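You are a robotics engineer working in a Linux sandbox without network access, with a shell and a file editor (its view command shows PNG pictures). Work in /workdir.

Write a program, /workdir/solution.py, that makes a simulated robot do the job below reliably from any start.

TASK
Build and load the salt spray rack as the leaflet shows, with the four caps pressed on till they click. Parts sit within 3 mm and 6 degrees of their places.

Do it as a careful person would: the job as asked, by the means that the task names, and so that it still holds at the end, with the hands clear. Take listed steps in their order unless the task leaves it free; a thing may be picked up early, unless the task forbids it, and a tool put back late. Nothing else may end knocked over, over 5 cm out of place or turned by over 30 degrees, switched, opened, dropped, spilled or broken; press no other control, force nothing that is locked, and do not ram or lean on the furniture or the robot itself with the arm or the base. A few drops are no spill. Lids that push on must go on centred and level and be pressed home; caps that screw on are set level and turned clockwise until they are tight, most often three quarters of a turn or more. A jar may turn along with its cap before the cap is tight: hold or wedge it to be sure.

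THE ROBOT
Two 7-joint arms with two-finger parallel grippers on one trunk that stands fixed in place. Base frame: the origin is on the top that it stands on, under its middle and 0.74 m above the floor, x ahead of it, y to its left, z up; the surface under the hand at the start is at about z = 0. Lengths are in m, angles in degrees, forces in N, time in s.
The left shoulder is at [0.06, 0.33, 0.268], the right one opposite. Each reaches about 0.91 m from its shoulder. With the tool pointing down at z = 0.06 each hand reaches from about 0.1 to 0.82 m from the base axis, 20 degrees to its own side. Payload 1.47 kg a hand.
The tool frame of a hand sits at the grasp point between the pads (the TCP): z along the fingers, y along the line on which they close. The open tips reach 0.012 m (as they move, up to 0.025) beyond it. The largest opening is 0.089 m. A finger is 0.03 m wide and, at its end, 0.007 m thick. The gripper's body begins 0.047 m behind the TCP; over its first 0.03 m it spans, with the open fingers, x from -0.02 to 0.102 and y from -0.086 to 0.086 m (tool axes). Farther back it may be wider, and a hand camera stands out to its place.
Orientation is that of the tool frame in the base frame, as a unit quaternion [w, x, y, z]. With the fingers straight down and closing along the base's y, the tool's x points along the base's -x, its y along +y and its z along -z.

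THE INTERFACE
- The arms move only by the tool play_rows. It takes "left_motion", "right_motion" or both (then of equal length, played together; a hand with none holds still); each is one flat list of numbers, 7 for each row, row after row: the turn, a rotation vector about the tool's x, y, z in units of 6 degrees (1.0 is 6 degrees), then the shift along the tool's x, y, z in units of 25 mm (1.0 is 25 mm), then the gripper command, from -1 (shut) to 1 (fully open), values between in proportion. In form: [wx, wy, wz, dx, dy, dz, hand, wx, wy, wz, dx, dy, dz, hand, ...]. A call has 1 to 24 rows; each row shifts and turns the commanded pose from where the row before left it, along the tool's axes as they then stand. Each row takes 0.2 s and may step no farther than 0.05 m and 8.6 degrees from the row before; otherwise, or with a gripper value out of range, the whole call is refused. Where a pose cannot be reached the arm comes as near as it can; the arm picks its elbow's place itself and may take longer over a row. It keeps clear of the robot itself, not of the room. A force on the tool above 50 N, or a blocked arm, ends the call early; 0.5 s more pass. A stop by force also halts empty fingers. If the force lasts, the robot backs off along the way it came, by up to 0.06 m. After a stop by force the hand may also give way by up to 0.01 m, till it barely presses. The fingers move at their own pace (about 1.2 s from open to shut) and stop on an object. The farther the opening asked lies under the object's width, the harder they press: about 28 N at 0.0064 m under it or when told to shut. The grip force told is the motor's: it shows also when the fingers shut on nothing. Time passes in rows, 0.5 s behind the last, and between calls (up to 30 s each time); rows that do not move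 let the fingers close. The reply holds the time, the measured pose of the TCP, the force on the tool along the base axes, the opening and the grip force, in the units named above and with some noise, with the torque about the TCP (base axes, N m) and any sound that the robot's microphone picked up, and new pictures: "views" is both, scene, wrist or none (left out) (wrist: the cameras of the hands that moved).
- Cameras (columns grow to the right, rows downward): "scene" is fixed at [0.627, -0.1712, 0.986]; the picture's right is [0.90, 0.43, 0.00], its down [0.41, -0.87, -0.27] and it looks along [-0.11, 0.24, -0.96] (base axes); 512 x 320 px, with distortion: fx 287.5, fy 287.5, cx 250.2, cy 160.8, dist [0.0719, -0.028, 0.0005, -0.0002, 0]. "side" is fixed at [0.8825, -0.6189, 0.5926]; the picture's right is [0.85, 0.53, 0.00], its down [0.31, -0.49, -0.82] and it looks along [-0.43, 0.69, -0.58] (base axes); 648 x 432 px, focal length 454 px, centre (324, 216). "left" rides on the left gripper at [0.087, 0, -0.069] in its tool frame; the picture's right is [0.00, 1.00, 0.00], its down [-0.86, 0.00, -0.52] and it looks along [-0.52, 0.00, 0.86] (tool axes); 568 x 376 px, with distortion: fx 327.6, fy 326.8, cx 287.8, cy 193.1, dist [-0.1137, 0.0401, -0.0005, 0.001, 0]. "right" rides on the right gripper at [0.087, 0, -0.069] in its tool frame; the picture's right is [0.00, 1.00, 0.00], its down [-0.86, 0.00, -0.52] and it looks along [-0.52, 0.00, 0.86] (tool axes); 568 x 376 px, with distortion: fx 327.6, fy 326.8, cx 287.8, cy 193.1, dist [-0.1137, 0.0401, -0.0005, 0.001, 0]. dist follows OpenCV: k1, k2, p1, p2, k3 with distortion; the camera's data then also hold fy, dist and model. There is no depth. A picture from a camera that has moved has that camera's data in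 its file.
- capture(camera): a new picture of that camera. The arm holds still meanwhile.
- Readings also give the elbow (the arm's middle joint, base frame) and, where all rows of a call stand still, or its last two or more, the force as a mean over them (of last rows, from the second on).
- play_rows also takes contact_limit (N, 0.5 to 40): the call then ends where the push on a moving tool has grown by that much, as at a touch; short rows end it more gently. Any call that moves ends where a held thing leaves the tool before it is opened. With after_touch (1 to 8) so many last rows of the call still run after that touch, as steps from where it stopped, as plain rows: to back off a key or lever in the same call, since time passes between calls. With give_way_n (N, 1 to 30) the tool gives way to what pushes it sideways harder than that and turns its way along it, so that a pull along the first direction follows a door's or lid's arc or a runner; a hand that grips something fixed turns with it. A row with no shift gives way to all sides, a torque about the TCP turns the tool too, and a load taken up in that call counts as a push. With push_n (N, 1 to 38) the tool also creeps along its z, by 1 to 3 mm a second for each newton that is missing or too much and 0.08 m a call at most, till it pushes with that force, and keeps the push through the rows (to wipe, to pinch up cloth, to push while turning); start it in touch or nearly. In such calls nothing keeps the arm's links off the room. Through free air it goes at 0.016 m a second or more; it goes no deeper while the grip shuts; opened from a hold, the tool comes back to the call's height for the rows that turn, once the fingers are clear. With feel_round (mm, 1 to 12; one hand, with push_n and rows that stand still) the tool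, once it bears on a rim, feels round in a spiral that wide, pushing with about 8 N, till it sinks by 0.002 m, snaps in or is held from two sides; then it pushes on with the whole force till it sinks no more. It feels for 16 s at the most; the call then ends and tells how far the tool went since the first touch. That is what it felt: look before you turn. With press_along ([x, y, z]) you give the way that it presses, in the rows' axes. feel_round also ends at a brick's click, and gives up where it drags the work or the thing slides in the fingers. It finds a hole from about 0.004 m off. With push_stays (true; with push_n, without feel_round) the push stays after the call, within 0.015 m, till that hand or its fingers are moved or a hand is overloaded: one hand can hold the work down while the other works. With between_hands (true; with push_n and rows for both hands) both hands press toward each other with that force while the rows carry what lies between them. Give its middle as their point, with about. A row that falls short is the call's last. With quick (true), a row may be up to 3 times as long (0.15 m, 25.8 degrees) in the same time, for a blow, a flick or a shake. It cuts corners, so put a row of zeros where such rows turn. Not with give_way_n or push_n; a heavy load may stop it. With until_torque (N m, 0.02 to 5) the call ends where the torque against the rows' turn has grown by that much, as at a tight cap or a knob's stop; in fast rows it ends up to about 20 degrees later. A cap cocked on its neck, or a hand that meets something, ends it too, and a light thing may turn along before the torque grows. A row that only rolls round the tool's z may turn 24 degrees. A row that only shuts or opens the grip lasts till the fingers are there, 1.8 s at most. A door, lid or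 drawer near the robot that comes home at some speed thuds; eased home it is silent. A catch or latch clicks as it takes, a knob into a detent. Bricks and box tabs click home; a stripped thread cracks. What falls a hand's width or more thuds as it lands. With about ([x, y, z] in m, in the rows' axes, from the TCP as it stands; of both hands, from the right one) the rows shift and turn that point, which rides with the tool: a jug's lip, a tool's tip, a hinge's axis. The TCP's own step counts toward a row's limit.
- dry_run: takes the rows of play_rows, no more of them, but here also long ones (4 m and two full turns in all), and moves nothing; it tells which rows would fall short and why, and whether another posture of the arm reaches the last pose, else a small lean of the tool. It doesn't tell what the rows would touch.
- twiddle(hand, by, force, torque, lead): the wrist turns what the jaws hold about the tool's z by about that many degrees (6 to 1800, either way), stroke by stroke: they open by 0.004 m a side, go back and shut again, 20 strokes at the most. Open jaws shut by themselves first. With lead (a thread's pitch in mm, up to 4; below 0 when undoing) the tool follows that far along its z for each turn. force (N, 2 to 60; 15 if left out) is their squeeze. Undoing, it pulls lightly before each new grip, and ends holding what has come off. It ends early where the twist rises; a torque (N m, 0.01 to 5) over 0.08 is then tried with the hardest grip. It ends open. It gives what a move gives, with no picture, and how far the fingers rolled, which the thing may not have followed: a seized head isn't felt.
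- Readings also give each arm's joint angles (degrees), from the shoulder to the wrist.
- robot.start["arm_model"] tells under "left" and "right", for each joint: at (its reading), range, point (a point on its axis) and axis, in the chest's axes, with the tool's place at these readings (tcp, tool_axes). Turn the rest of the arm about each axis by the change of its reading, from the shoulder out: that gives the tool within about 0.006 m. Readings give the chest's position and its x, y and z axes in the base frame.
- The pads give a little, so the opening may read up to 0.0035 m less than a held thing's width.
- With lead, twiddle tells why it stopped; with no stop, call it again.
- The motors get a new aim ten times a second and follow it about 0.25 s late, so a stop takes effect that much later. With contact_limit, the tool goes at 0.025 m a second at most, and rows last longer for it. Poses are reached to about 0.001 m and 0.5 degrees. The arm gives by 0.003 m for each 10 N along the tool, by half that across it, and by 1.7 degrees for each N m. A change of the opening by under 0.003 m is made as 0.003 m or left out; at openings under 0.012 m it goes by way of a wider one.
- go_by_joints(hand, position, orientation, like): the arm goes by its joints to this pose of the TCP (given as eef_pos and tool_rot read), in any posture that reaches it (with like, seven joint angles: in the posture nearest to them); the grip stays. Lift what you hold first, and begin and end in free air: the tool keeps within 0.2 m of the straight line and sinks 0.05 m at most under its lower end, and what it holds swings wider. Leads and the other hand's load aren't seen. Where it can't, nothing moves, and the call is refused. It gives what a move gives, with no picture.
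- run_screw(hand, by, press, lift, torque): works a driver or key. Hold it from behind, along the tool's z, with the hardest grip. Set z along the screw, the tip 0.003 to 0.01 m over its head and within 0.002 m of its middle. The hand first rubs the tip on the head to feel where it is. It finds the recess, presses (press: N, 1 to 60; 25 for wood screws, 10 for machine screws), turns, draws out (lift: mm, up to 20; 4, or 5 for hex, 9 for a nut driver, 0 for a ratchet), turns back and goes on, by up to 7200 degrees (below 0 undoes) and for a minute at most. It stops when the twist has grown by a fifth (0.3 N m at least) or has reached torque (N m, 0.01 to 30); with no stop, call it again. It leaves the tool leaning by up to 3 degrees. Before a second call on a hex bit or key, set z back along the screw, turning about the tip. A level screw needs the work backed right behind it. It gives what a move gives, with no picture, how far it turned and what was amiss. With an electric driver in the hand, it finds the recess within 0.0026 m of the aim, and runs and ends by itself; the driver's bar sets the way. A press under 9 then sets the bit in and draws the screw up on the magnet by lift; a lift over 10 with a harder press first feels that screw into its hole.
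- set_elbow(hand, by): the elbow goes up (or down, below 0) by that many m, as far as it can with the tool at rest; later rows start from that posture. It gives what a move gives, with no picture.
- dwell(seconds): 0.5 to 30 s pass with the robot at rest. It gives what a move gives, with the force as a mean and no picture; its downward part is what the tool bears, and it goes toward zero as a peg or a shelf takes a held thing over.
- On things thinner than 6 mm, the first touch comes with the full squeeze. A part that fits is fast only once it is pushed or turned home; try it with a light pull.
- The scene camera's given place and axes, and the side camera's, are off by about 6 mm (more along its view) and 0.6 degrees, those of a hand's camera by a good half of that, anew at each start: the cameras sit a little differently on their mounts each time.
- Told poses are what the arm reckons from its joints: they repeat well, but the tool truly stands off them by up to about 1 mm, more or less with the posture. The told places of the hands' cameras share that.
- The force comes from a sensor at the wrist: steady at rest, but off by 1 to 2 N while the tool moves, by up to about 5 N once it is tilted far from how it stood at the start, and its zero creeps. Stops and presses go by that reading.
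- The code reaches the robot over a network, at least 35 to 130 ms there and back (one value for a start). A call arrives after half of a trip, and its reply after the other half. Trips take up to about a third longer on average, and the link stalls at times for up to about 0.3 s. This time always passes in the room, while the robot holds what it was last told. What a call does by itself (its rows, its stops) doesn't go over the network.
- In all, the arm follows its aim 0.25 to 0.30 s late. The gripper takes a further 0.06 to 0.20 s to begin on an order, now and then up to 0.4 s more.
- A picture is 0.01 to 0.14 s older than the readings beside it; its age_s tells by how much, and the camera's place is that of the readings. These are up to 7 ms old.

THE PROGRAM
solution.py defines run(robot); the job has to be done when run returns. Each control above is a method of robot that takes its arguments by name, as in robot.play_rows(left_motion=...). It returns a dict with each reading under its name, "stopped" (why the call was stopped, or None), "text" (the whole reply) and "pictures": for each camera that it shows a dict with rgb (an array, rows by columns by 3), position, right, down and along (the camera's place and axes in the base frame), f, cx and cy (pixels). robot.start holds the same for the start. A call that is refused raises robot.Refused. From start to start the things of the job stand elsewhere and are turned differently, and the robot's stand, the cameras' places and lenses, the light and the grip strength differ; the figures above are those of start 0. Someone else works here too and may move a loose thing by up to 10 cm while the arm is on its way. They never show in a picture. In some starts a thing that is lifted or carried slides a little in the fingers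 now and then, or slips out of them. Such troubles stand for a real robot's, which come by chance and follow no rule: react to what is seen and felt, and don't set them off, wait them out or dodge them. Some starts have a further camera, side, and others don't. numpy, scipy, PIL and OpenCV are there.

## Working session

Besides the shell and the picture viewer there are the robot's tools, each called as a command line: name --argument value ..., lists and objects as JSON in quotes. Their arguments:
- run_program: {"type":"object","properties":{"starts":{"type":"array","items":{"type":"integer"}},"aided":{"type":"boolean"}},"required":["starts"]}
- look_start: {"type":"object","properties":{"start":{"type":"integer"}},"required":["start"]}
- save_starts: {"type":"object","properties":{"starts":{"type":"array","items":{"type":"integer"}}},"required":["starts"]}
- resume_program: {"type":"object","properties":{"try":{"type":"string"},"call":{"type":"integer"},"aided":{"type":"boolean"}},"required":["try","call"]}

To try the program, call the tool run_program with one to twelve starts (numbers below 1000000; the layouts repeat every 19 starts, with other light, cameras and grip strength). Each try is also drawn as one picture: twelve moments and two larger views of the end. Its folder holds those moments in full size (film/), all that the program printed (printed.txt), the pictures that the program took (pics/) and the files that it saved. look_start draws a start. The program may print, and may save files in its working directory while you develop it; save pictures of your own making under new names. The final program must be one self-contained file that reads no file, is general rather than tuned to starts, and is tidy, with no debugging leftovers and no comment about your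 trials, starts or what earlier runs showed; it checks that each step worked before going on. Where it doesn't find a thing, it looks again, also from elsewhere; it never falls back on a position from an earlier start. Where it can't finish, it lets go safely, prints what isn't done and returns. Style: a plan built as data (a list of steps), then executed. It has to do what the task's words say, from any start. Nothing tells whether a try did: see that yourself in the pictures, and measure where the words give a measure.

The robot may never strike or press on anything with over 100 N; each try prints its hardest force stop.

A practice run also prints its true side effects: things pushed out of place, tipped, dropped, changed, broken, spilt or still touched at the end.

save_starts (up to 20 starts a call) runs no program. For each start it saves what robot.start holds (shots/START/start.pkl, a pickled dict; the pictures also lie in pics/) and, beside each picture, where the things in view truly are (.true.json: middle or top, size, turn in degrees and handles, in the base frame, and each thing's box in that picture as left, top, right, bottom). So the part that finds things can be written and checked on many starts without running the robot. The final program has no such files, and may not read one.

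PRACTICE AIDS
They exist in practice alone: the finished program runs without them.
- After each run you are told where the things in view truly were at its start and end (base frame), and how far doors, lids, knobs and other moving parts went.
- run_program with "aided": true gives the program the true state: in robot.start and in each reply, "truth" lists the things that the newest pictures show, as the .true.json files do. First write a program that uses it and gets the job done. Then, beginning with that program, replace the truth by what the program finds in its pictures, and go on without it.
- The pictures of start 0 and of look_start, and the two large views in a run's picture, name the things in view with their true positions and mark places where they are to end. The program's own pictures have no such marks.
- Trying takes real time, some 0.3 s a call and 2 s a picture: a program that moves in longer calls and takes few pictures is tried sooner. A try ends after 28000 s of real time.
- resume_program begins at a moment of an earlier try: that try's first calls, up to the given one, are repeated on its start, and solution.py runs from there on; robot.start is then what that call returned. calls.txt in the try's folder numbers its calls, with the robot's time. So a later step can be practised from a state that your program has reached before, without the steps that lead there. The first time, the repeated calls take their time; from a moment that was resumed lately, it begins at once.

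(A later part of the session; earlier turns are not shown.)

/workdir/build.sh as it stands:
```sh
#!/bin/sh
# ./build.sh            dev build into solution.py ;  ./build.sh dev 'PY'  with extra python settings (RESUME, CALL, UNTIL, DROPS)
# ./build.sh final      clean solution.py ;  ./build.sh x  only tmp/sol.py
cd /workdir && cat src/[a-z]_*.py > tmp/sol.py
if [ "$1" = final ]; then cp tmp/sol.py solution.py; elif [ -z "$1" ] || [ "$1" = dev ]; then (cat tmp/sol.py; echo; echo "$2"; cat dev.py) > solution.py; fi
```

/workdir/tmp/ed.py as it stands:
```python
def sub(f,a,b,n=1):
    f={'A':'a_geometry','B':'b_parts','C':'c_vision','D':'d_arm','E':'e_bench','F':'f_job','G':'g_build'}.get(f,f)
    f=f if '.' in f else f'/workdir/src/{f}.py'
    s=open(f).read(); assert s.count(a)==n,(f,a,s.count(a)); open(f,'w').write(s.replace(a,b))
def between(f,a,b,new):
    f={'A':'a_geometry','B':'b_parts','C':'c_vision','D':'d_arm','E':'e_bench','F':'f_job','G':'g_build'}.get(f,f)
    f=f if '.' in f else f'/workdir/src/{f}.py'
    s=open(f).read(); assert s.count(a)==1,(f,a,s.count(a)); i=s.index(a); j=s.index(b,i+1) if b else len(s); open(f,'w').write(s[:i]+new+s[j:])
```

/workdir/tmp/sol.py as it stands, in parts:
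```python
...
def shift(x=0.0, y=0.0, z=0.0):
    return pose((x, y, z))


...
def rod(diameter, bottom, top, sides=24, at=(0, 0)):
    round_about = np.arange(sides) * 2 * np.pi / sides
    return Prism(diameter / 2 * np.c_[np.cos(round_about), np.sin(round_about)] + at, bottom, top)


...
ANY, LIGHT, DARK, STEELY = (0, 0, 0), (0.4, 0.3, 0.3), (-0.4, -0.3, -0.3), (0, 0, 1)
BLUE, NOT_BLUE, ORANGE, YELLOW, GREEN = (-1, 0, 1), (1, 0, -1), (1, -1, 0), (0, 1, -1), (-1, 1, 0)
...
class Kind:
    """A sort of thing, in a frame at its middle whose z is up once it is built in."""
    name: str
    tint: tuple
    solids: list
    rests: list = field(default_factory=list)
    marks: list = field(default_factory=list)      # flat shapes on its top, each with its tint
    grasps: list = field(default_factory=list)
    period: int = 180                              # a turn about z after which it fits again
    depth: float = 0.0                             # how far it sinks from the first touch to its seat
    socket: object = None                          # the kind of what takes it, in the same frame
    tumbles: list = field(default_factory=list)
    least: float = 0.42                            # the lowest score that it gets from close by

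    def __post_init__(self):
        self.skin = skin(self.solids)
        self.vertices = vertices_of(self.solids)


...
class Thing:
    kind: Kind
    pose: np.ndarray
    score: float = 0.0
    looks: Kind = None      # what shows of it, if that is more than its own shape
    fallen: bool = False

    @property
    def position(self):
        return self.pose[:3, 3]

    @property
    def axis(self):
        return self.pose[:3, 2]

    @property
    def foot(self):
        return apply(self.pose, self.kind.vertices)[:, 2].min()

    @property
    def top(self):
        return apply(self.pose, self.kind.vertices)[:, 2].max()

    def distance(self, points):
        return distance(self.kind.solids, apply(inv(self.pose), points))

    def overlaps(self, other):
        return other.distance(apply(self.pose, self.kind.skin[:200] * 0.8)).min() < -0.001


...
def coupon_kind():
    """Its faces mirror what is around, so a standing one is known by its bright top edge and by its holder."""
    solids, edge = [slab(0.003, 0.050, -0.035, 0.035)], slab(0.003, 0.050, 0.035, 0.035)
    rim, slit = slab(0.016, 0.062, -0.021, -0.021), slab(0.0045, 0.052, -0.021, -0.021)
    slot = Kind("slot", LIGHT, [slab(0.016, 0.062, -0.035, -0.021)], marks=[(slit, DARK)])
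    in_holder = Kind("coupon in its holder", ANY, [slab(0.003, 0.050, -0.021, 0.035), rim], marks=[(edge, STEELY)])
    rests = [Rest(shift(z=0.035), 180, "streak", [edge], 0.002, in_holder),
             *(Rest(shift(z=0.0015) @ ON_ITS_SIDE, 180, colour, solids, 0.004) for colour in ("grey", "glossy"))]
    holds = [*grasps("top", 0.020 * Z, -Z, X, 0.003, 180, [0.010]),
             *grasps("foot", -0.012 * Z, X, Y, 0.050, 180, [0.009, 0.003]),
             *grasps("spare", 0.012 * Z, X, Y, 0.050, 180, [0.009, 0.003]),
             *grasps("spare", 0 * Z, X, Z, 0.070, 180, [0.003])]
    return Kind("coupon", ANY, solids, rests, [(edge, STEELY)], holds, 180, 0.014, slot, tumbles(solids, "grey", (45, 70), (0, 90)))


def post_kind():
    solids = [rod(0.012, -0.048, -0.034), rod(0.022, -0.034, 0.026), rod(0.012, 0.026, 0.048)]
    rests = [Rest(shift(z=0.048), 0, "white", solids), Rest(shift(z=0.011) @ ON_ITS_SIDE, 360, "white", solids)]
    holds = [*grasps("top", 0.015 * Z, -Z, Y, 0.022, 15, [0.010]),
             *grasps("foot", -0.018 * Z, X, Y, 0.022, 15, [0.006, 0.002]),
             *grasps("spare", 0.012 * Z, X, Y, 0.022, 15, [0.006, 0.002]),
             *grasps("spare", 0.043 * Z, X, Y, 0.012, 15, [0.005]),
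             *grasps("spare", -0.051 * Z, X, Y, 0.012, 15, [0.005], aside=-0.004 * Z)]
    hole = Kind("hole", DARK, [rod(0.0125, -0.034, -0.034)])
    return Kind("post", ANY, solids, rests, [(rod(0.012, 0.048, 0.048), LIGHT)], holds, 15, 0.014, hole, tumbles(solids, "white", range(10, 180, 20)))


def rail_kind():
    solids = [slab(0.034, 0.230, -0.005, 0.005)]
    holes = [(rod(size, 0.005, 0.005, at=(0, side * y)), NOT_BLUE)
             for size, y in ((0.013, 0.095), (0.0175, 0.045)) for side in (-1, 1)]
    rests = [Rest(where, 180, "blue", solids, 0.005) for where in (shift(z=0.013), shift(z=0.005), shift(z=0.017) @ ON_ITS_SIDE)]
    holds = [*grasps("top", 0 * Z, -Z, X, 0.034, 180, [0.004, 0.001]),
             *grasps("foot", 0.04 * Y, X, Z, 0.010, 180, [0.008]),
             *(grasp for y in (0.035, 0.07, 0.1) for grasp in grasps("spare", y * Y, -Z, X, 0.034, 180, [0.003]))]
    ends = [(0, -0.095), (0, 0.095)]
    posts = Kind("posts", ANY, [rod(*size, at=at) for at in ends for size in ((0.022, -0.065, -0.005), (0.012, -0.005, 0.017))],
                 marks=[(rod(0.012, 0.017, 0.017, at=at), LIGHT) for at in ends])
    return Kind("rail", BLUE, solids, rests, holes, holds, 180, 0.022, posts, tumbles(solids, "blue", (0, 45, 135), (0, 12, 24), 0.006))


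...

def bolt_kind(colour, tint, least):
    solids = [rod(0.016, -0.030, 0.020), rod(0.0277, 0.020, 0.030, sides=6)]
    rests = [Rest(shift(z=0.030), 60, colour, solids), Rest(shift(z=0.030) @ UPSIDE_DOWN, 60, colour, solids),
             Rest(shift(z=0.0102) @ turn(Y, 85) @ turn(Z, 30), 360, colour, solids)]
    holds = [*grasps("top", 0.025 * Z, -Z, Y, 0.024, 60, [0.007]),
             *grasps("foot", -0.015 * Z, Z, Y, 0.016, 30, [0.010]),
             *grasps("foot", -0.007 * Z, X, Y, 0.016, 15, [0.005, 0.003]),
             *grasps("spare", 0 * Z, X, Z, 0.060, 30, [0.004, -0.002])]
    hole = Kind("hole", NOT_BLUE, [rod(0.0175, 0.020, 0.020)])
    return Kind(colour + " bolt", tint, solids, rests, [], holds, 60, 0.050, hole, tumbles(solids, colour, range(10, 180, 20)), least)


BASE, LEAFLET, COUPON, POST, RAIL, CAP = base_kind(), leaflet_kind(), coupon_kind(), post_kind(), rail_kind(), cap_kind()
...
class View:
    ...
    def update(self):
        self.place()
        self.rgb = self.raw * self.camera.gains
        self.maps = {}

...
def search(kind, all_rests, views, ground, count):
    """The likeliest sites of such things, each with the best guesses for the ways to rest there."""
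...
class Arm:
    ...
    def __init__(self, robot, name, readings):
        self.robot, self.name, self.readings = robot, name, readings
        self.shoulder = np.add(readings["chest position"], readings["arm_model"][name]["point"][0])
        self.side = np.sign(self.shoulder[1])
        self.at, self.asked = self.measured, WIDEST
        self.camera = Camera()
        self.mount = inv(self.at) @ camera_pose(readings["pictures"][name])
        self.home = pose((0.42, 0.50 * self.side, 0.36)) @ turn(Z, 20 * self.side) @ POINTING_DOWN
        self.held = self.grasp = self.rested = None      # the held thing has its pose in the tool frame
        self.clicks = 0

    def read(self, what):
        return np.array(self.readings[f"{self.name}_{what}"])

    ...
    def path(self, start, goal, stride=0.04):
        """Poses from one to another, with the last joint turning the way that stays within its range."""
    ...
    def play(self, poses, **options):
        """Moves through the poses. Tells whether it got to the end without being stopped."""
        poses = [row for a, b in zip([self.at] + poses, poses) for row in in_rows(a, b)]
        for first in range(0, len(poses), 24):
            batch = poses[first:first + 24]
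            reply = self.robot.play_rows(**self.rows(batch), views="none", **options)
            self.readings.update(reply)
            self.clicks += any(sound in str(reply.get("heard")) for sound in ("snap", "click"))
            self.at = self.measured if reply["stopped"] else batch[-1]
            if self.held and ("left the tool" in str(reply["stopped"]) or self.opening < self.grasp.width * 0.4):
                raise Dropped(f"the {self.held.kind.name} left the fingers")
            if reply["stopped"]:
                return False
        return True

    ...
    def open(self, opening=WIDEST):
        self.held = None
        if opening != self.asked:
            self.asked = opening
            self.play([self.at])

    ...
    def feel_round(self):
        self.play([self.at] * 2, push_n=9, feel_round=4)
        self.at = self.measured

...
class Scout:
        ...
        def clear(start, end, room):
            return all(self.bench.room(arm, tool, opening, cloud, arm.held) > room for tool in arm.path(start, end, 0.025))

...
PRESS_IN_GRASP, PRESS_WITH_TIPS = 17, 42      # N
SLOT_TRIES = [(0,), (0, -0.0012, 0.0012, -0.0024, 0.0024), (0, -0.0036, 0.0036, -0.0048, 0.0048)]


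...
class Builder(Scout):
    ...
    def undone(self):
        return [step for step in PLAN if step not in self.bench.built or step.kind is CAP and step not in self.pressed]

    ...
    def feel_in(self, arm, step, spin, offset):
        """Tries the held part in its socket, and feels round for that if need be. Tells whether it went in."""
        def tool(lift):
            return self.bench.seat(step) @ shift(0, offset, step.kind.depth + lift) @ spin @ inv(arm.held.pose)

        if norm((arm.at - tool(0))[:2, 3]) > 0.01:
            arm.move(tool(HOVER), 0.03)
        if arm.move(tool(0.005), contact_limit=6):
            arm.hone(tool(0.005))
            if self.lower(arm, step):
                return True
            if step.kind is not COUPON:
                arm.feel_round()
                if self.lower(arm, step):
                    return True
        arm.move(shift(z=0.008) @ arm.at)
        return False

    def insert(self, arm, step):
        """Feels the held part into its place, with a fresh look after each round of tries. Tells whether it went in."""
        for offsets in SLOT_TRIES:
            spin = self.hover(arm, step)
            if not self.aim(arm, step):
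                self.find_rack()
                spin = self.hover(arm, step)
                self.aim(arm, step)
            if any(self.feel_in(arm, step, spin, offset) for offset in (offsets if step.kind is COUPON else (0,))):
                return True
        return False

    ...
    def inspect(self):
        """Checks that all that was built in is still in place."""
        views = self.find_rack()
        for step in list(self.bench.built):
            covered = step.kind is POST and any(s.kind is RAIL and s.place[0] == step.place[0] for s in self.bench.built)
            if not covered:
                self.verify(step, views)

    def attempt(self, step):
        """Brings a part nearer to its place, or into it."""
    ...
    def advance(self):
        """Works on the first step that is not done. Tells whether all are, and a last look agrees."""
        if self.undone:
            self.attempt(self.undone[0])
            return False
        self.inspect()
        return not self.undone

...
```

```bash
cd /workdir && awk '$1>=85 && $1<=200' runs/026_start194/log.txt | grep -v "set_elbow\|> aim\|< aim\|> verify\|> examine" | cut -c1-190 | head -60; ls runs/026_start194/state_1[0-3]*
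```

```text
  85      . l [395.  300.  199.6] F [0.0, 0.1, -0.2] w 0.0108 thud 
  85    INJECTED DROP coupon [394.5 300.2 165. ]
  85   !! insert injected coupon
  85  > mend injected coupon
  86   > hunt coupon [395.2 300.4 165.3]
  95    track black bolt [v89, v92, v95] d[-4.3  2.3 -0.3] r[ 0.   0.  -0.5] s0.05
 101    < examine  black bolt[394.5 180.7  20.1] t85 s0.78
 101    track yellow bolt [v89, v92, v95] d[ 0.1 -0.  -0.1] r[-0.1 -0.  -3. ] s0.57
 101    track yellow bolt [v89, v92, v95] d[0.5 0.1 0.4] r[ 0.  -0.4 -1.8] s0.77
 101    likenesses [v89, v92, v95] [coupon[345.9 251.9  11.4] t84 s0.89, coupon[281.7 439.2  34.4] t0 s0.23, coupon[302.4 430.3  35.7] t0 s0.19] TRUTH [346. 252.  11.] t83
 110    < examine  coupon[345.4 251.1   9.5] t83 s0.80
 110  > attempt coupon into the slot
 121   < examine  coupon[345.9 252.2  10.7] t82 s0.85
 121   > take coupon[345.9 252.2  10.7] t82 s0.85
 121    choose_pick 9.0 left spare/0 c0.7 w50 open66 way[-0.2 -0.1  1. ]
 126    track coupon [v126] d[-0.2  0.7 -0.1] r[ 0.1  0.1 -0.3] s0.78
 130    hone [ 0.1 -0.4  0.3] [ 0.2 -0.3 -0.2]
 131      . l [345.9 242.5  31.2] F [0.5, 0.2, 0.2] w 0.0656  
 132      . l [344.4 241.1  26.8] F [-7.2, -2.9, 14.1] w 0.068  
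 133      . l [347.6 242.   28.3] F [-11.0, 8.4, 37.9] w 0.054  stopped in row 1 (left hand): the force on the too
 134      . l [347.7 242.   28.3] F [-11.4, 8.3, 38.7] w 0.054  
 134    close_on True left spare/0 w54.0 F22.5 off[-1.  -0.  -3.6] tw38
 135   < take left 
 135   > set_down left
 140      . l [481.5 309.7  40.9] F [-0.3, 0.3, 0.6] w 0.05  stopped in row 8 (left hand): the force on the too
 142  > attempt coupon into the slot
 156   < examine  coupon[481.9 318.6  11.3] t92 s0.76
 156   > take coupon[481.9 318.6  11.3] t92 s0.76
 156    choose_pick 4.3 left foot/0 c0.7 w50 open66 way[0. 0. 1.]
 162    track coupon [v162] d[ 0.1  0.4 -0.2] r[-0.1 -0.1  0.1] s0.71
 166    hone [ 0.  -0.1  0.3] [-0.1 -0.2  0.1]
 167      . l [476.  328.9  31.6] F [0.1, -0.2, -0.2] w 0.066  
 169      . l [480.1 330.6  33.6] F [3.0, 2.4, 7.8] w 0.05  
 170      . l [480.1 330.6  33.6] F [3.6, 2.2, 6.9] w 0.05  
 170    close_on True left foot/0 w50.0 F26.4 off[-0.4  4.2  2.1] tw58
 171   < take left 
 171   > hand_over left coupon into the slot
 177    track coupon [v177] d[-0.8 -0.3 -0.4] r[ 0.   2.2 -0.2] s0.58
 182    hone [-0.9  0.1 -0.2] [ 0.3 -0.1 -0.1]
 183      . r [ 554.2 -225.5  195.2] F [0.2, 1.6, -1.1] w 0.0156  
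 185    close_on True right top/0 w3.2 F25.2 off[ 0.8 -0.4 -0.2] tw-5
 189   < hand_over right 
 189   > insert right coupon into the slot
 193     track coupon [v193] d[ 0.  -0.5 -0.5] r[ 0.1  0.  -0.1] s0.86
 193     carry_rack base[439.8   0.1  22. ] t0 s0.62 by [-0.3  0.1  0. ] yaw -0.05
 193    > feel_in right coupon into the slot P[0. 0. 0.] 0
 194       . r [440.8  -0.7 122.8] F [-0.1, 0.3, -1.1] w 0.0027  
 198     hone [0.5 0.1 0.3] [0.1 0.  0. ]
 198     > lower right coupon into the slot
 199        . r [440.8   0.6 116.3] F [-0.1, 0.0, 0.1] w 0.0027  stopped in row 5 (right hand): the force on the to
 199     < lower False 
 200    < feel_in False 
runs/026_start194/state_1001.json
runs/026_start194/state_1006.json
runs/026_start194/state_1009.json
runs/026_start194/state_101.json
runs/026_start194/state_1013.json
runs/026_start194/state_1017.json
runs/026_start194/state_1032.json
runs/026_start194/state_1035.json
runs/026_start194/state_1039.json
runs/026_start194/state_1043.json
runs/026_start194/state_1048.json
runs/026_start194/state_105.json
runs/026_start194/state_1052.json
runs/026_start194/state_1055.json
runs/026_start194/state_1059.json
runs/026_start194/state_1063.json
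runs/026_start194/state_1068.json
runs/026_start194/state_1073.json
runs/026_start194/state_1088.json
runs/026_start194/state_1089.json
runs/026_start194/state_110.json
runs/026_start194/state_1105.json
runs/026_start194/state_1114.json
runs/026_start194/state_1120.json
runs/026_start194/state_1125.json
runs/026_start194/state_1132.json
runs/026_start194/state_1148.json
runs/026_start194/state_1149.json
runs/026_start194/state_115.json
runs/026_start194/state_1161.json
runs/026_start194/state_1170.json
runs/026_start194/state_1173.json
runs/026_start194/state_1176.json
runs/026_start194/state_1180.json
runs/026_start194/state_121.json
runs/026_start194/state_126.json
```

```bash
cd /workdir && cat > tmp/t43.py <<'E'
import re,glob
import numpy as np
def P(l): return np.array(re.search(r'\[(.*?)\]',l).group(1).split(),float)
n=0;picks=0
for f in sorted(glob.glob('/workdir/runs/0*/log.txt')):
    L=open(f).read().split('\n'); last=None; base=None; n+=1
    for i,l in enumerate(L):
        if 'close_on True' in l: last=int(l.split()[0]); picks+=1; p0=[m for m in L[max(i-4,0):i] if ' . ' in m]; p0=P(p0[-1]) if p0 else None
        if 'carry_rack base' in l or 'find_fixture base' in l: base=P(l)
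        if '!!' in l and 'left the fingers' in l:
            pts=[m for m in L[max(i-4,0):i] if ' . ' in m]
            p=P(pts[-1]) if pts else None
            print(f.split('/')[-2],l.split()[0],'+%d'%(int(l.split()[0])-last),' '.join(l.split()[2:6]),p0,'->',p,'rel base',None if p is None or base is None else (p-base).round()[:2])
print(n,picks)
E
python tmp/t43.py
```

```text
009_start58 370 +4 insert the rail left [615.4 -50.8  43.4] -> [615.  -50.4 154.7] rel base [175.  -0.]
009_start58 626 +4 insert the cap left [540.6   0.7  43.1] -> [540.    0.8 163. ] rel base [99. 52.]
009_start63 382 +5 insert the cap left [ 381.2 -280.7   40.3] -> [ 391.7 -132.2  178.6] rel base [ -49. -133.]
009_start63 709 +4 set_down the cap left [556.    0.6  37.6] -> [556.1   1.  158.2] rel base [115.   0.]
018_start118 686 +1 take the black bolt [655.6 187.2  72.4] -> [655.5 187.1 102.9] rel base [216. 186.]
018_start119 319 +4 insert the cap left [ 371.9 -414.9   40.8] -> [ 395.2 -194.6  182.4] rel base [-45. -95.]
019_start139 158 +21 set_down the coupon left [414.5 269.9  45.7] -> None rel base None
019_start142 224 +3 set_down the coupon left [421.4 260.3  28.4] -> [421.8 261.   55.7] rel base [ 31. 308.]
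019_start151 754 +1 take the yellow bolt [352.2 111.7  39.8] -> [349.3 110.6  53.9] rel base [-41. 160.]
021_start152 146 +3 hand_over the coupon left [486.1  36.3  55.8] -> [503.3 -14.5 126.8] rel base [ 63. -17.]
021_start158 349 +3 insert the post left [ 559.6 -198.8   87.7] -> [ 535.6 -100.3  207.4] rel base [  96. -100.]
025_start174 513 +4 insert the rail left [565.3 -49.7  43.3] -> [494.9   1.2 177.2] rel base [105.  50.]
026_start198 664 +1 take the black bolt [327.7 314.   72.2] -> [328.1 313.9  91.5] rel base [-112.  364.]
63 668
```

```bash
cd /workdir && python - <<'E'
import sys; sys.path.insert(0,'tmp')
from ed import *
sub('B','''    least: float = 0.42                            # the lowest score that it gets from close by
''','''    least: float = 0.42                            # the lowest score that it gets from close by
    tries: list = None                             # offsets at which to try it in its socket, instead of feeling round
''')
sub('B','''    return Kind("coupon", ANY, solids, rests, [(edge, STEELY)], holds, 180, 0.014, slot, tumbles(solids, "grey", (45, 70), (0, 90)))
''','''    return Kind("coupon", ANY, solids, rests, [(edge, STEELY)], holds, period=180, depth=0.014, socket=slot,
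                tumbles=tumbles(solids, "grey", (45, 70), (0, 90)),
                tries=[(0, 0.0012 * count) for count in sorted(range(-4, 5), key=abs)])
''')
sub('B','''    return Kind("post", ANY, solids, rests, [(rod(0.012, 0.048, 0.048), LIGHT)], holds, 15, 0.014, hole, tumbles(solids, "white", range(10, 180, 20)))
''','''    return Kind("post", ANY, solids, rests, [(rod(0.012, 0.048, 0.048), LIGHT)], holds, period=15, depth=0.014,
                socket=hole, tumbles=tumbles(solids, "white", range(10, 180, 20)))
''')
sub('B','''    return Kind("rail", BLUE, solids, rests, holes, holds, 180, 0.022, posts, tumbles(solids, "blue", (0, 45, 135), (0, 12, 24), 0.006))
''','''    return Kind("rail", BLUE, solids, rests, holes, holds, period=180, depth=0.022, socket=posts,
                tumbles=tumbles(solids, "blue", (0, 45, 135), (0, 12, 24), 0.006))
''')
sub('B','''    return Kind(colour + " bolt", tint, solids, rests, [], holds, 60, 0.050, hole, tumbles(solids, colour, range(10, 180, 20)), least)
''','''    return Kind(colour + " bolt", tint, solids, rests, [], holds, period=60, depth=0.050, socket=hole,
                tumbles=tumbles(solids, colour, range(10, 180, 20)), least=least,
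                tries=[(0, 0), *rod(0.0026, 0, 0, sides=6).corners, *rod(0.005, 0, 0, sides=12).corners])
''')
sub('B','''def bolt_kind(colour, tint, least):
''','''def bolt_kind(colour, tint, least):
    """It is not felt in along a spiral, since a sideways push on a rail can prise the caps off."""
''')
sub('G','''SLOT_TRIES = [(0,), (0, -0.0012, 0.0012, -0.0024, 0.0024), (0, -0.0036, 0.0036, -0.0048, 0.0048)]
''','')
sub('G','shift(0, offset, step.kind.depth + lift)','shift(*offset, step.kind.depth + lift)')
sub('G','''            if step.kind is not COUPON:
                arm.feel_round()''','''            if not step.kind.tries:
                arm.feel_round()''')
sub('G','        for offsets in SLOT_TRIES:\n','        offsets = step.kind.tries or [(0, 0)]\n        for count in (1, 7, len(offsets)):\n')
sub('G','for offset in (offsets if step.kind is COUPON else (0,))):','for offset in offsets[:count]):')
sub('D','''        self.clicks = 0
''','''        self.heard = Counter()
''')
sub('D','''    @property
    def load(self):''','''    @property
    def clicks(self):
        return self.heard["snap"] + self.heard["click"]

    @property
    def load(self):''')
sub('D','''            self.clicks += any(sound in str(reply.get("heard")) for sound in ("snap", "click"))
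''','''            self.heard.update(sound for sound in ("snap", "click", "pop") if sound in str(reply.get("heard")))
''')
sub('G','''        if self.undone:
            self.attempt(self.undone[0])
''','''        if sum(arm.heard.pop("pop", 0) for arm in self.arms):       # some cap has come loose
            self.pressed.clear()
            self.inspect()
        if self.undone:
            self.attempt(self.undone[0])
''')
E
grep -n "def cap_kind" -A16 src/b_parts.py; ./build.sh x; awk 'length>120' tmp/sol.py | wc -l; awk 'length>130' tmp/sol.py | wc -l; awk '$1>=250 && $1<=400' runs/026_start198/log.txt | grep -v "set_elbow\|> aim\|< aim\|> verify\|> examine\|hone" | cut -c1-190 | head -50
```

```text
191:def cap_kind():
192-    solids = [rod(0.021, -0.0085, 0.0035), rod(0.022, 0.0035, 0.0085)]
193-    rests = [Rest(shift(z=0.0085), 0, "orange", solids), Rest(shift(z=0.011) @ ON_ITS_SIDE, 180, "orange", solids)]
194-    holds = [*grasps("top", 0.0055 * Z, -Z, Y, 0.022, 15, [0.0065, 0.003]),
195-             *grasps("foot", -0.0055 * Z, Z, Y, 0.021, 15, [0.003]),
196-             *grasps("foot", -0.0055 * Z, X, Y, 0.021, 15, [0.007, 0.004], aside=-0.0115 * Z),
197-             *grasps("spare", 0 * Z, X, Y, 0.021, 15, [0.004]),
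198-             *grasps("spare", 0 * Z, X, Z, 0.017, 30, [0.005, -0.001])]
199-    peg = Kind("peg", NOT_BLUE, [rod(0.012, -0.0085, 0.0035)], marks=[(rod(0.012, 0.0035, 0.0035), LIGHT)])
200-    return Kind("cap", ORANGE, solids, rests, [], holds, 15, 0.012, peg, tumbles(solids, "orange", (0, 45, 90), grid=0.003))
201-
202-
203-def bolt_kind(colour, tint, least):
204-    """It is not felt in along a spiral, since a sideways push on a rail can prise the caps off."""
205-    solids = [rod(0.016, -0.030, 0.020), rod(0.0277, 0.020, 0.030, sides=6)]
206-    rests = [Rest(shift(z=0.030), 60, colour, solids), Rest(shift(z=0.030) @ UPSIDE_DOWN, 60, colour, solids),
207-             Rest(shift(z=0.0102) @ turn(Y, 85) @ turn(Z, 30), 360, colour, solids)]
45
7
 252    sight far right post into the base [v252] post[ 485.  -145.1   68. ] t0 s0.93 off [-0.1 -0.2  0. ]
 252  > attempt far left post into the base
 259   < examine  post[ 340.5 -220.2   18.1] t104 s0.88
 259   > take post[ 340.5 -220.2   18.1] t104 s0.88
 259    choose_pick 11.0 right foot/0 c0.7 w22 open30 way[ 0.3 -0.1  0.9]
 264    track post [v264] d[-0.  -0.6 -0.3] r[ 0.1 -0.1 -0.3] s0.95
 269      . r [ 353.9 -213.7   48.3] F [-0.1, 0.2, 0.3] w 0.0304  stopped in row 2 (right hand): the force on the to
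 270   !! take the fingers did not get hold of the post
 270  > mend the fingers did not get hold of the post
 270  > attempt far left post into the base
 281   < examine  post[ 339.2 -219.6   16.2] t104 s0.92
 281   > take post[ 339.2 -219.6   16.2] t104 s0.92
 281    choose_pick 13.5 right spare/0 c0.0 w12 open20 way[-0.1  0.   1. ]
 290    track post [v290] d[ 0.1 -0.5  0.2] r[ 0. -0. -0.] s0.98
 295      . r [ 319.9 -261.4   28.7] F [-0.2, 0.8, 2.6] w 0.0203  stopped in row 2 (right hand): the force on the to
 296   !! take the fingers did not get hold of the post
 296  > mend the fingers did not get hold of the post
 296  > attempt far left post into the base
 305   < examine  post[ 339.3 -219.3   17.6] t104 s0.98
 305   > take post[ 339.3 -219.3   17.6] t104 s0.98
 305    choose_pick 12.4 left spare/24 c1.5 w12 open28 way[ 0.3 -0.1  1. ]
 311    track post [v311] d[-0.2  0.6 -0.2] r[ 0. -0. -0.] s0.88
 316      . l [ 369.  -177.4   64.6] F [-1.0, 0.3, -0.2] w 0.0281  stopped in row 1 (left hand): the force on the too
 317   !! take the fingers did not get hold of the post
 317  > mend the fingers did not get hold of the post
 317  > attempt far left post into the base
 330   < examine  post[ 339.3 -218.9   16.2] t103 s0.95
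 330   > take post[ 339.3 -218.9   16.2] t103 s0.95
 330    choose_pick 13.6 right spare/12 c1.2 w22 open38 way[-0.5 -0.8  0.3]
 331    dry right hand would fall short: row 18 (row 18: the arm would meet the robot's body; short by 0.035 m and 0.0 degrees; another posture of the arm reaches the last pose)
 332    dry right hand would fall short: row 19 (row 19: the arm would meet the robot's body; short by 0.036 m and 0.0 degrees; another posture of the arm reaches the last pose)
 333    dry right hand would fall short: row 21 (row 21: the arm would meet the robot's body; short by 0.034 m and 0.0 degrees; another posture of the arm reaches the last pose)
 333    travel NO WAY right P[ 295.7 -295.    56.6]
 333   !! take there is no way to the post
 333  > mend there is no way to the post
 333  > attempt far left post into the base
 341   < examine  post[ 339.3 -218.2   21.5] t106 s0.89
 341   > take post[ 339.3 -218.2   21.5] t106 s0.89
 341    choose_pick 10.1 right foot/12 c1.2 w22 open30 way[ 0.5 -0.1  0.9]
 345    track post [v345] d[ 1.3 -2.1 -0.1] r[-0.  -0.  -0.3] s0.54
 350      . r [ 357.7 -210.3   45.6] F [0.2, 0.5, 0.2] w 0.0296  
 352    close_on True right foot/12 w20.9 F28.3 off[-0.3 -0.3 -0.1] tw114
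 353   < take right 
 353   > hand_over right far left post into the base
 360    track post [v360] d[ 1.5 -1.   0.1] r[-0.  -2.4  0. ] s0.29
 366      . l [ 565.1 -163.6  189.8] F [-0.5, -0.1, -1.6] w 0.0339  
 368    close_on True left top/0 w22.9 F27.4 off[0.4 1.3 0.1] tw-11
 372   < hand_over left 
 372   > insert left far left post into the base
 376     track post [v376] d[-0.1  0.  -3. ] r[ 0.1 -1.3  0. ] s1.00
```

```bash
cd /workdir && python - <<'E'
import sys; sys.path.insert(0,'tmp')
from ed import *
sub('B','''    """It is not felt in along a spiral, since a sideways push on a rail can prise the caps off."""''','''    """It finds its hole by straight touches, so that the rail is not pushed sideways under its caps."""''')
sub('B','''    return Kind("cap", ORANGE, solids, rests, [], holds, 15, 0.012, peg, tumbles(solids, "orange", (0, 45, 90), grid=0.003))
''','''    return Kind("cap", ORANGE, solids, rests, [], holds, period=15, depth=0.012, socket=peg,
                tumbles=tumbles(solids, "orange", (0, 45, 90), grid=0.003))
''')
E
awk 'length>120 {print FILENAME":"FNR": "$0}' src/*.py | sed 's/src\///; s/_[a-z]*.py//'
```

```text
b:45:     for flip, lean, depth, off in product((0,) if approach[2] else (0, 180), range(-36, 37, 12), depths, (0, -0.008, 0.008)):
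b:50:             cost = abs(lean) / 25 + 0.7 * (depth < depths[0]) + 0.5 * bool(off) + 2 * (role == "foot" and tool[2, 2] < -0.1)
b:51:             holds += [Grasp("spare" if off or abs(lean) > 24 else role, spin @ tool, width, lean, cost) for spin in spins]
b:180:     rests = [Rest(where, 180, "blue", solids, 0.005) for where in (shift(z=0.013), shift(z=0.005), shift(z=0.017) @ ON_ITS_SIDE)]
b:185:     posts = Kind("posts", ANY, [rod(*size, at=at) for at in ends for size in ((0.022, -0.065, -0.005), (0.012, -0.005, 0.017))],
b:219: BASE, LEAFLET, COUPON, POST, RAIL, CAP = base_kind(), leaflet_kind(), coupon_kind(), post_kind(), rail_kind(), cap_kind()
c:69:         """From now on, leaves out what these things may hide, and the rim of the base, which could pass for a part's."""
c:111:         "paper": lambda: cv2.morphologyEx(cv2.medianBlur(ramp(maps["ivory"](), 0.5, 0.8), 5), cv2.MORPH_CLOSE, np.ones((41, 41))),
c:113:         "glossy": lambda: maps["grey"]() * ramp(level / local_mean(level, maps["grey"]() * (level > 70) * (level < 215)), 1.1, 1.25),
c:124:         say = (view.lookup(view.cover, pixels) < points[..., 2]) * (1 if colour == "white" else view.lookup(view.say, pixels))
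c:163:                     ways.setdefault((rest, round(where[2, 3], 3), round(angle(where[:3, 2], first[:3, 2]) / 60)), (rest, where))
c:303:     tries = [Thing(thing.kind, thing.pose @ pose(by * lengthwise), looks=thing.looks) for by in (0, -0.003, 0.003, -0.006, 0.006)]
c:313:     middle, rim = (apply(cap.pose, rod(size, *[0.0085 * np.sign(sight)] * 2, sides=12).vertices) for size in (0.005, 0.017))
c:315:     return np.sign(sight) * ramp(abs(sight), 0.35, 0.9) * view.sees(middle).all() * np.clip(dark / bright - 0.85, -0.15, 0.15)
d:101:         stretched, folded, crossed = ramp(spare, 0.06, 0.01), ramp(spare, 0.48, 0.535), ramp(-tool[1, 3] * self.side, 0.2, 0.35)
e:39:         spots, taken = spots.reshape(-1, 3), cv2.morphologyEx(np.uint8(green < 0.3), cv2.MORPH_OPEN, np.ones((2, 2))).ravel() > 0
e:103:         return spots[np.argsort(reach + 0.25 * ramp(room, 0.045, 0.015) + 0.12 * ramp(self.off_mat(spots), -0.055, -0.02))]
e:114:         way = np.vstack([apply(shift(z=lift) @ self.seat(step), step.kind.skin[:200]) for lift in (0, step.kind.depth, 0.08)])
e:123:             return np.vstack([lattice(np.clip(area, *BENCH), spacing, z).reshape(-1, 3) for z in np.arange(0.012, 0.12, 0.005)])
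f:43:             return all(self.bench.room(arm, tool, opening, cloud, arm.held) > room for tool in arm.path(start, end, 0.025))
f:80:                 stale = sum(weight * ramp(angle(ray, old), 42, 10) for weight, old in zip((2, 2, 0.7, 0.5, 0.3, 0.3), earlier))
f:112:         best = max(ranks, key=lambda thing: thing.score - 0.04 * ranks[thing] - 5 * (kind is RAIL) * thing.position[0], default=None)
f:142:         fit(seen, views, [(10, 10, 0.02, 0.02, 0.02, 5)] + [LOOSE] * len(self.bench.loose), (14, 12, 10, 8, 6, 4, 3, 2, 2, 2), camera=arm.camera)
f:211:                     if bench.missing(sought) > 0 and thing.score > 0.15 and not any(map(thing.overlaps, checked + bench.loose)):
g:34:         return [spin for spin in turns if arm.reaches(seat @ spin @ inv(held)) and arm.reaches(lift @ seat @ spin @ inv(held))]
g:41:         """The cost of bringing the open fingers to a pose by some way; infinite if more than their tips may brush something."""
g:43:         for back, least in ((0 * way, -0.006), (0.03 * way, 0.003), (0.07 * way, 0.003), (0.07 * way + 0.04 * Z, 0.003)):
g:50:         """The ways by which the fingers can come to a hold and take the part out: from above or, if they slant, from the side."""
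g:69:                 cost += 2 * sum(norm(tool[:3, 3] - bad[:3, 3]) < 0.02 and abs(tool[:3, 1] @ bad[:3, 1]) > 0.8 for bad in self.blocked)
g:75:                 for (way, detour), (spare, narrow) in product(self.approaches(thing, grasp, overhead), ((0.016, 0), (0.008, 0.6))):
g:122:             arm.move(shift(z=-0.003) @ tool)        # unless the tips bear on the support, they ride up on so flat a thing
g:159:         holds, leaning = ([grasp for grasp in kind.grasps if grasp.role == "top" and abs(grasp.lean) == lean] for lean in (0, 12))
g:165:             gap = distance(HAND + fingers(grasp.width) + fingers(grasp.width + 0.012), apply(inv(grasp.pose), hand)).min()
g:178:                     if other[2, 2] < 0.1 and other[1, 2] * giver.side > 0.3 and giver.reaches(tool) and taker.reaches(other):
g:179:                         cost += giver.strain(tool) + taker.strain(other) + abs(other[0, 2]) + abs(other[2, 2] - tool[2, 2])
g:182:                 if min(self.bench.room(giver, tool, 0.03, cloud, giver.held), self.bench.room(taker, other, 0.04, cloud)) > 0.02:
g:230:             if missing < 1.5 or not arm.move(pose(arm.at[:3, 3] + nudge, spot[:3, :3] @ now[:3, :3].T @ arm.at[:3, :3])):
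g:241:             return arm.strain(tool) + 3 * ramp(self.bench.room(arm, tool, arm.grasp.width + 0.011, cloud), 0.012, -0.004) - 0.3 * facing
g:252:         arm.move(shift(z=level - arm.load.position[2] - 0.006) @ arm.at, 0.0025, contact_limit=3 if kind is COUPON else 6)
g:292:         options.sort(key=lambda option: option[0].strain(option[1]) + norm(option[0].at - option[1]) / 4 + (option[0] is not self.active))
g:295:             if arm.reaches(tool) and self.bench.room(arm, above, 0, cloud) > 0.01 and self.travel(arm, shift(z=0.02) @ above):
g:323:         return seen, max(abs(off[2]) * (0.6 if kind is COUPON else 1), norm(off[:2]) * 0.6, angle(seen.axis, Z) * 0.0005)
g:349:             covered = step.kind is POST and any(s.kind is RAIL and s.place[0] == step.place[0] for s in self.bench.built)
g:360:         thing = min(parts, key=lambda thing: self.choose_pick(thing).cost - thing.score / 2 - 8 * self.bench.by_the_rack(thing))
```

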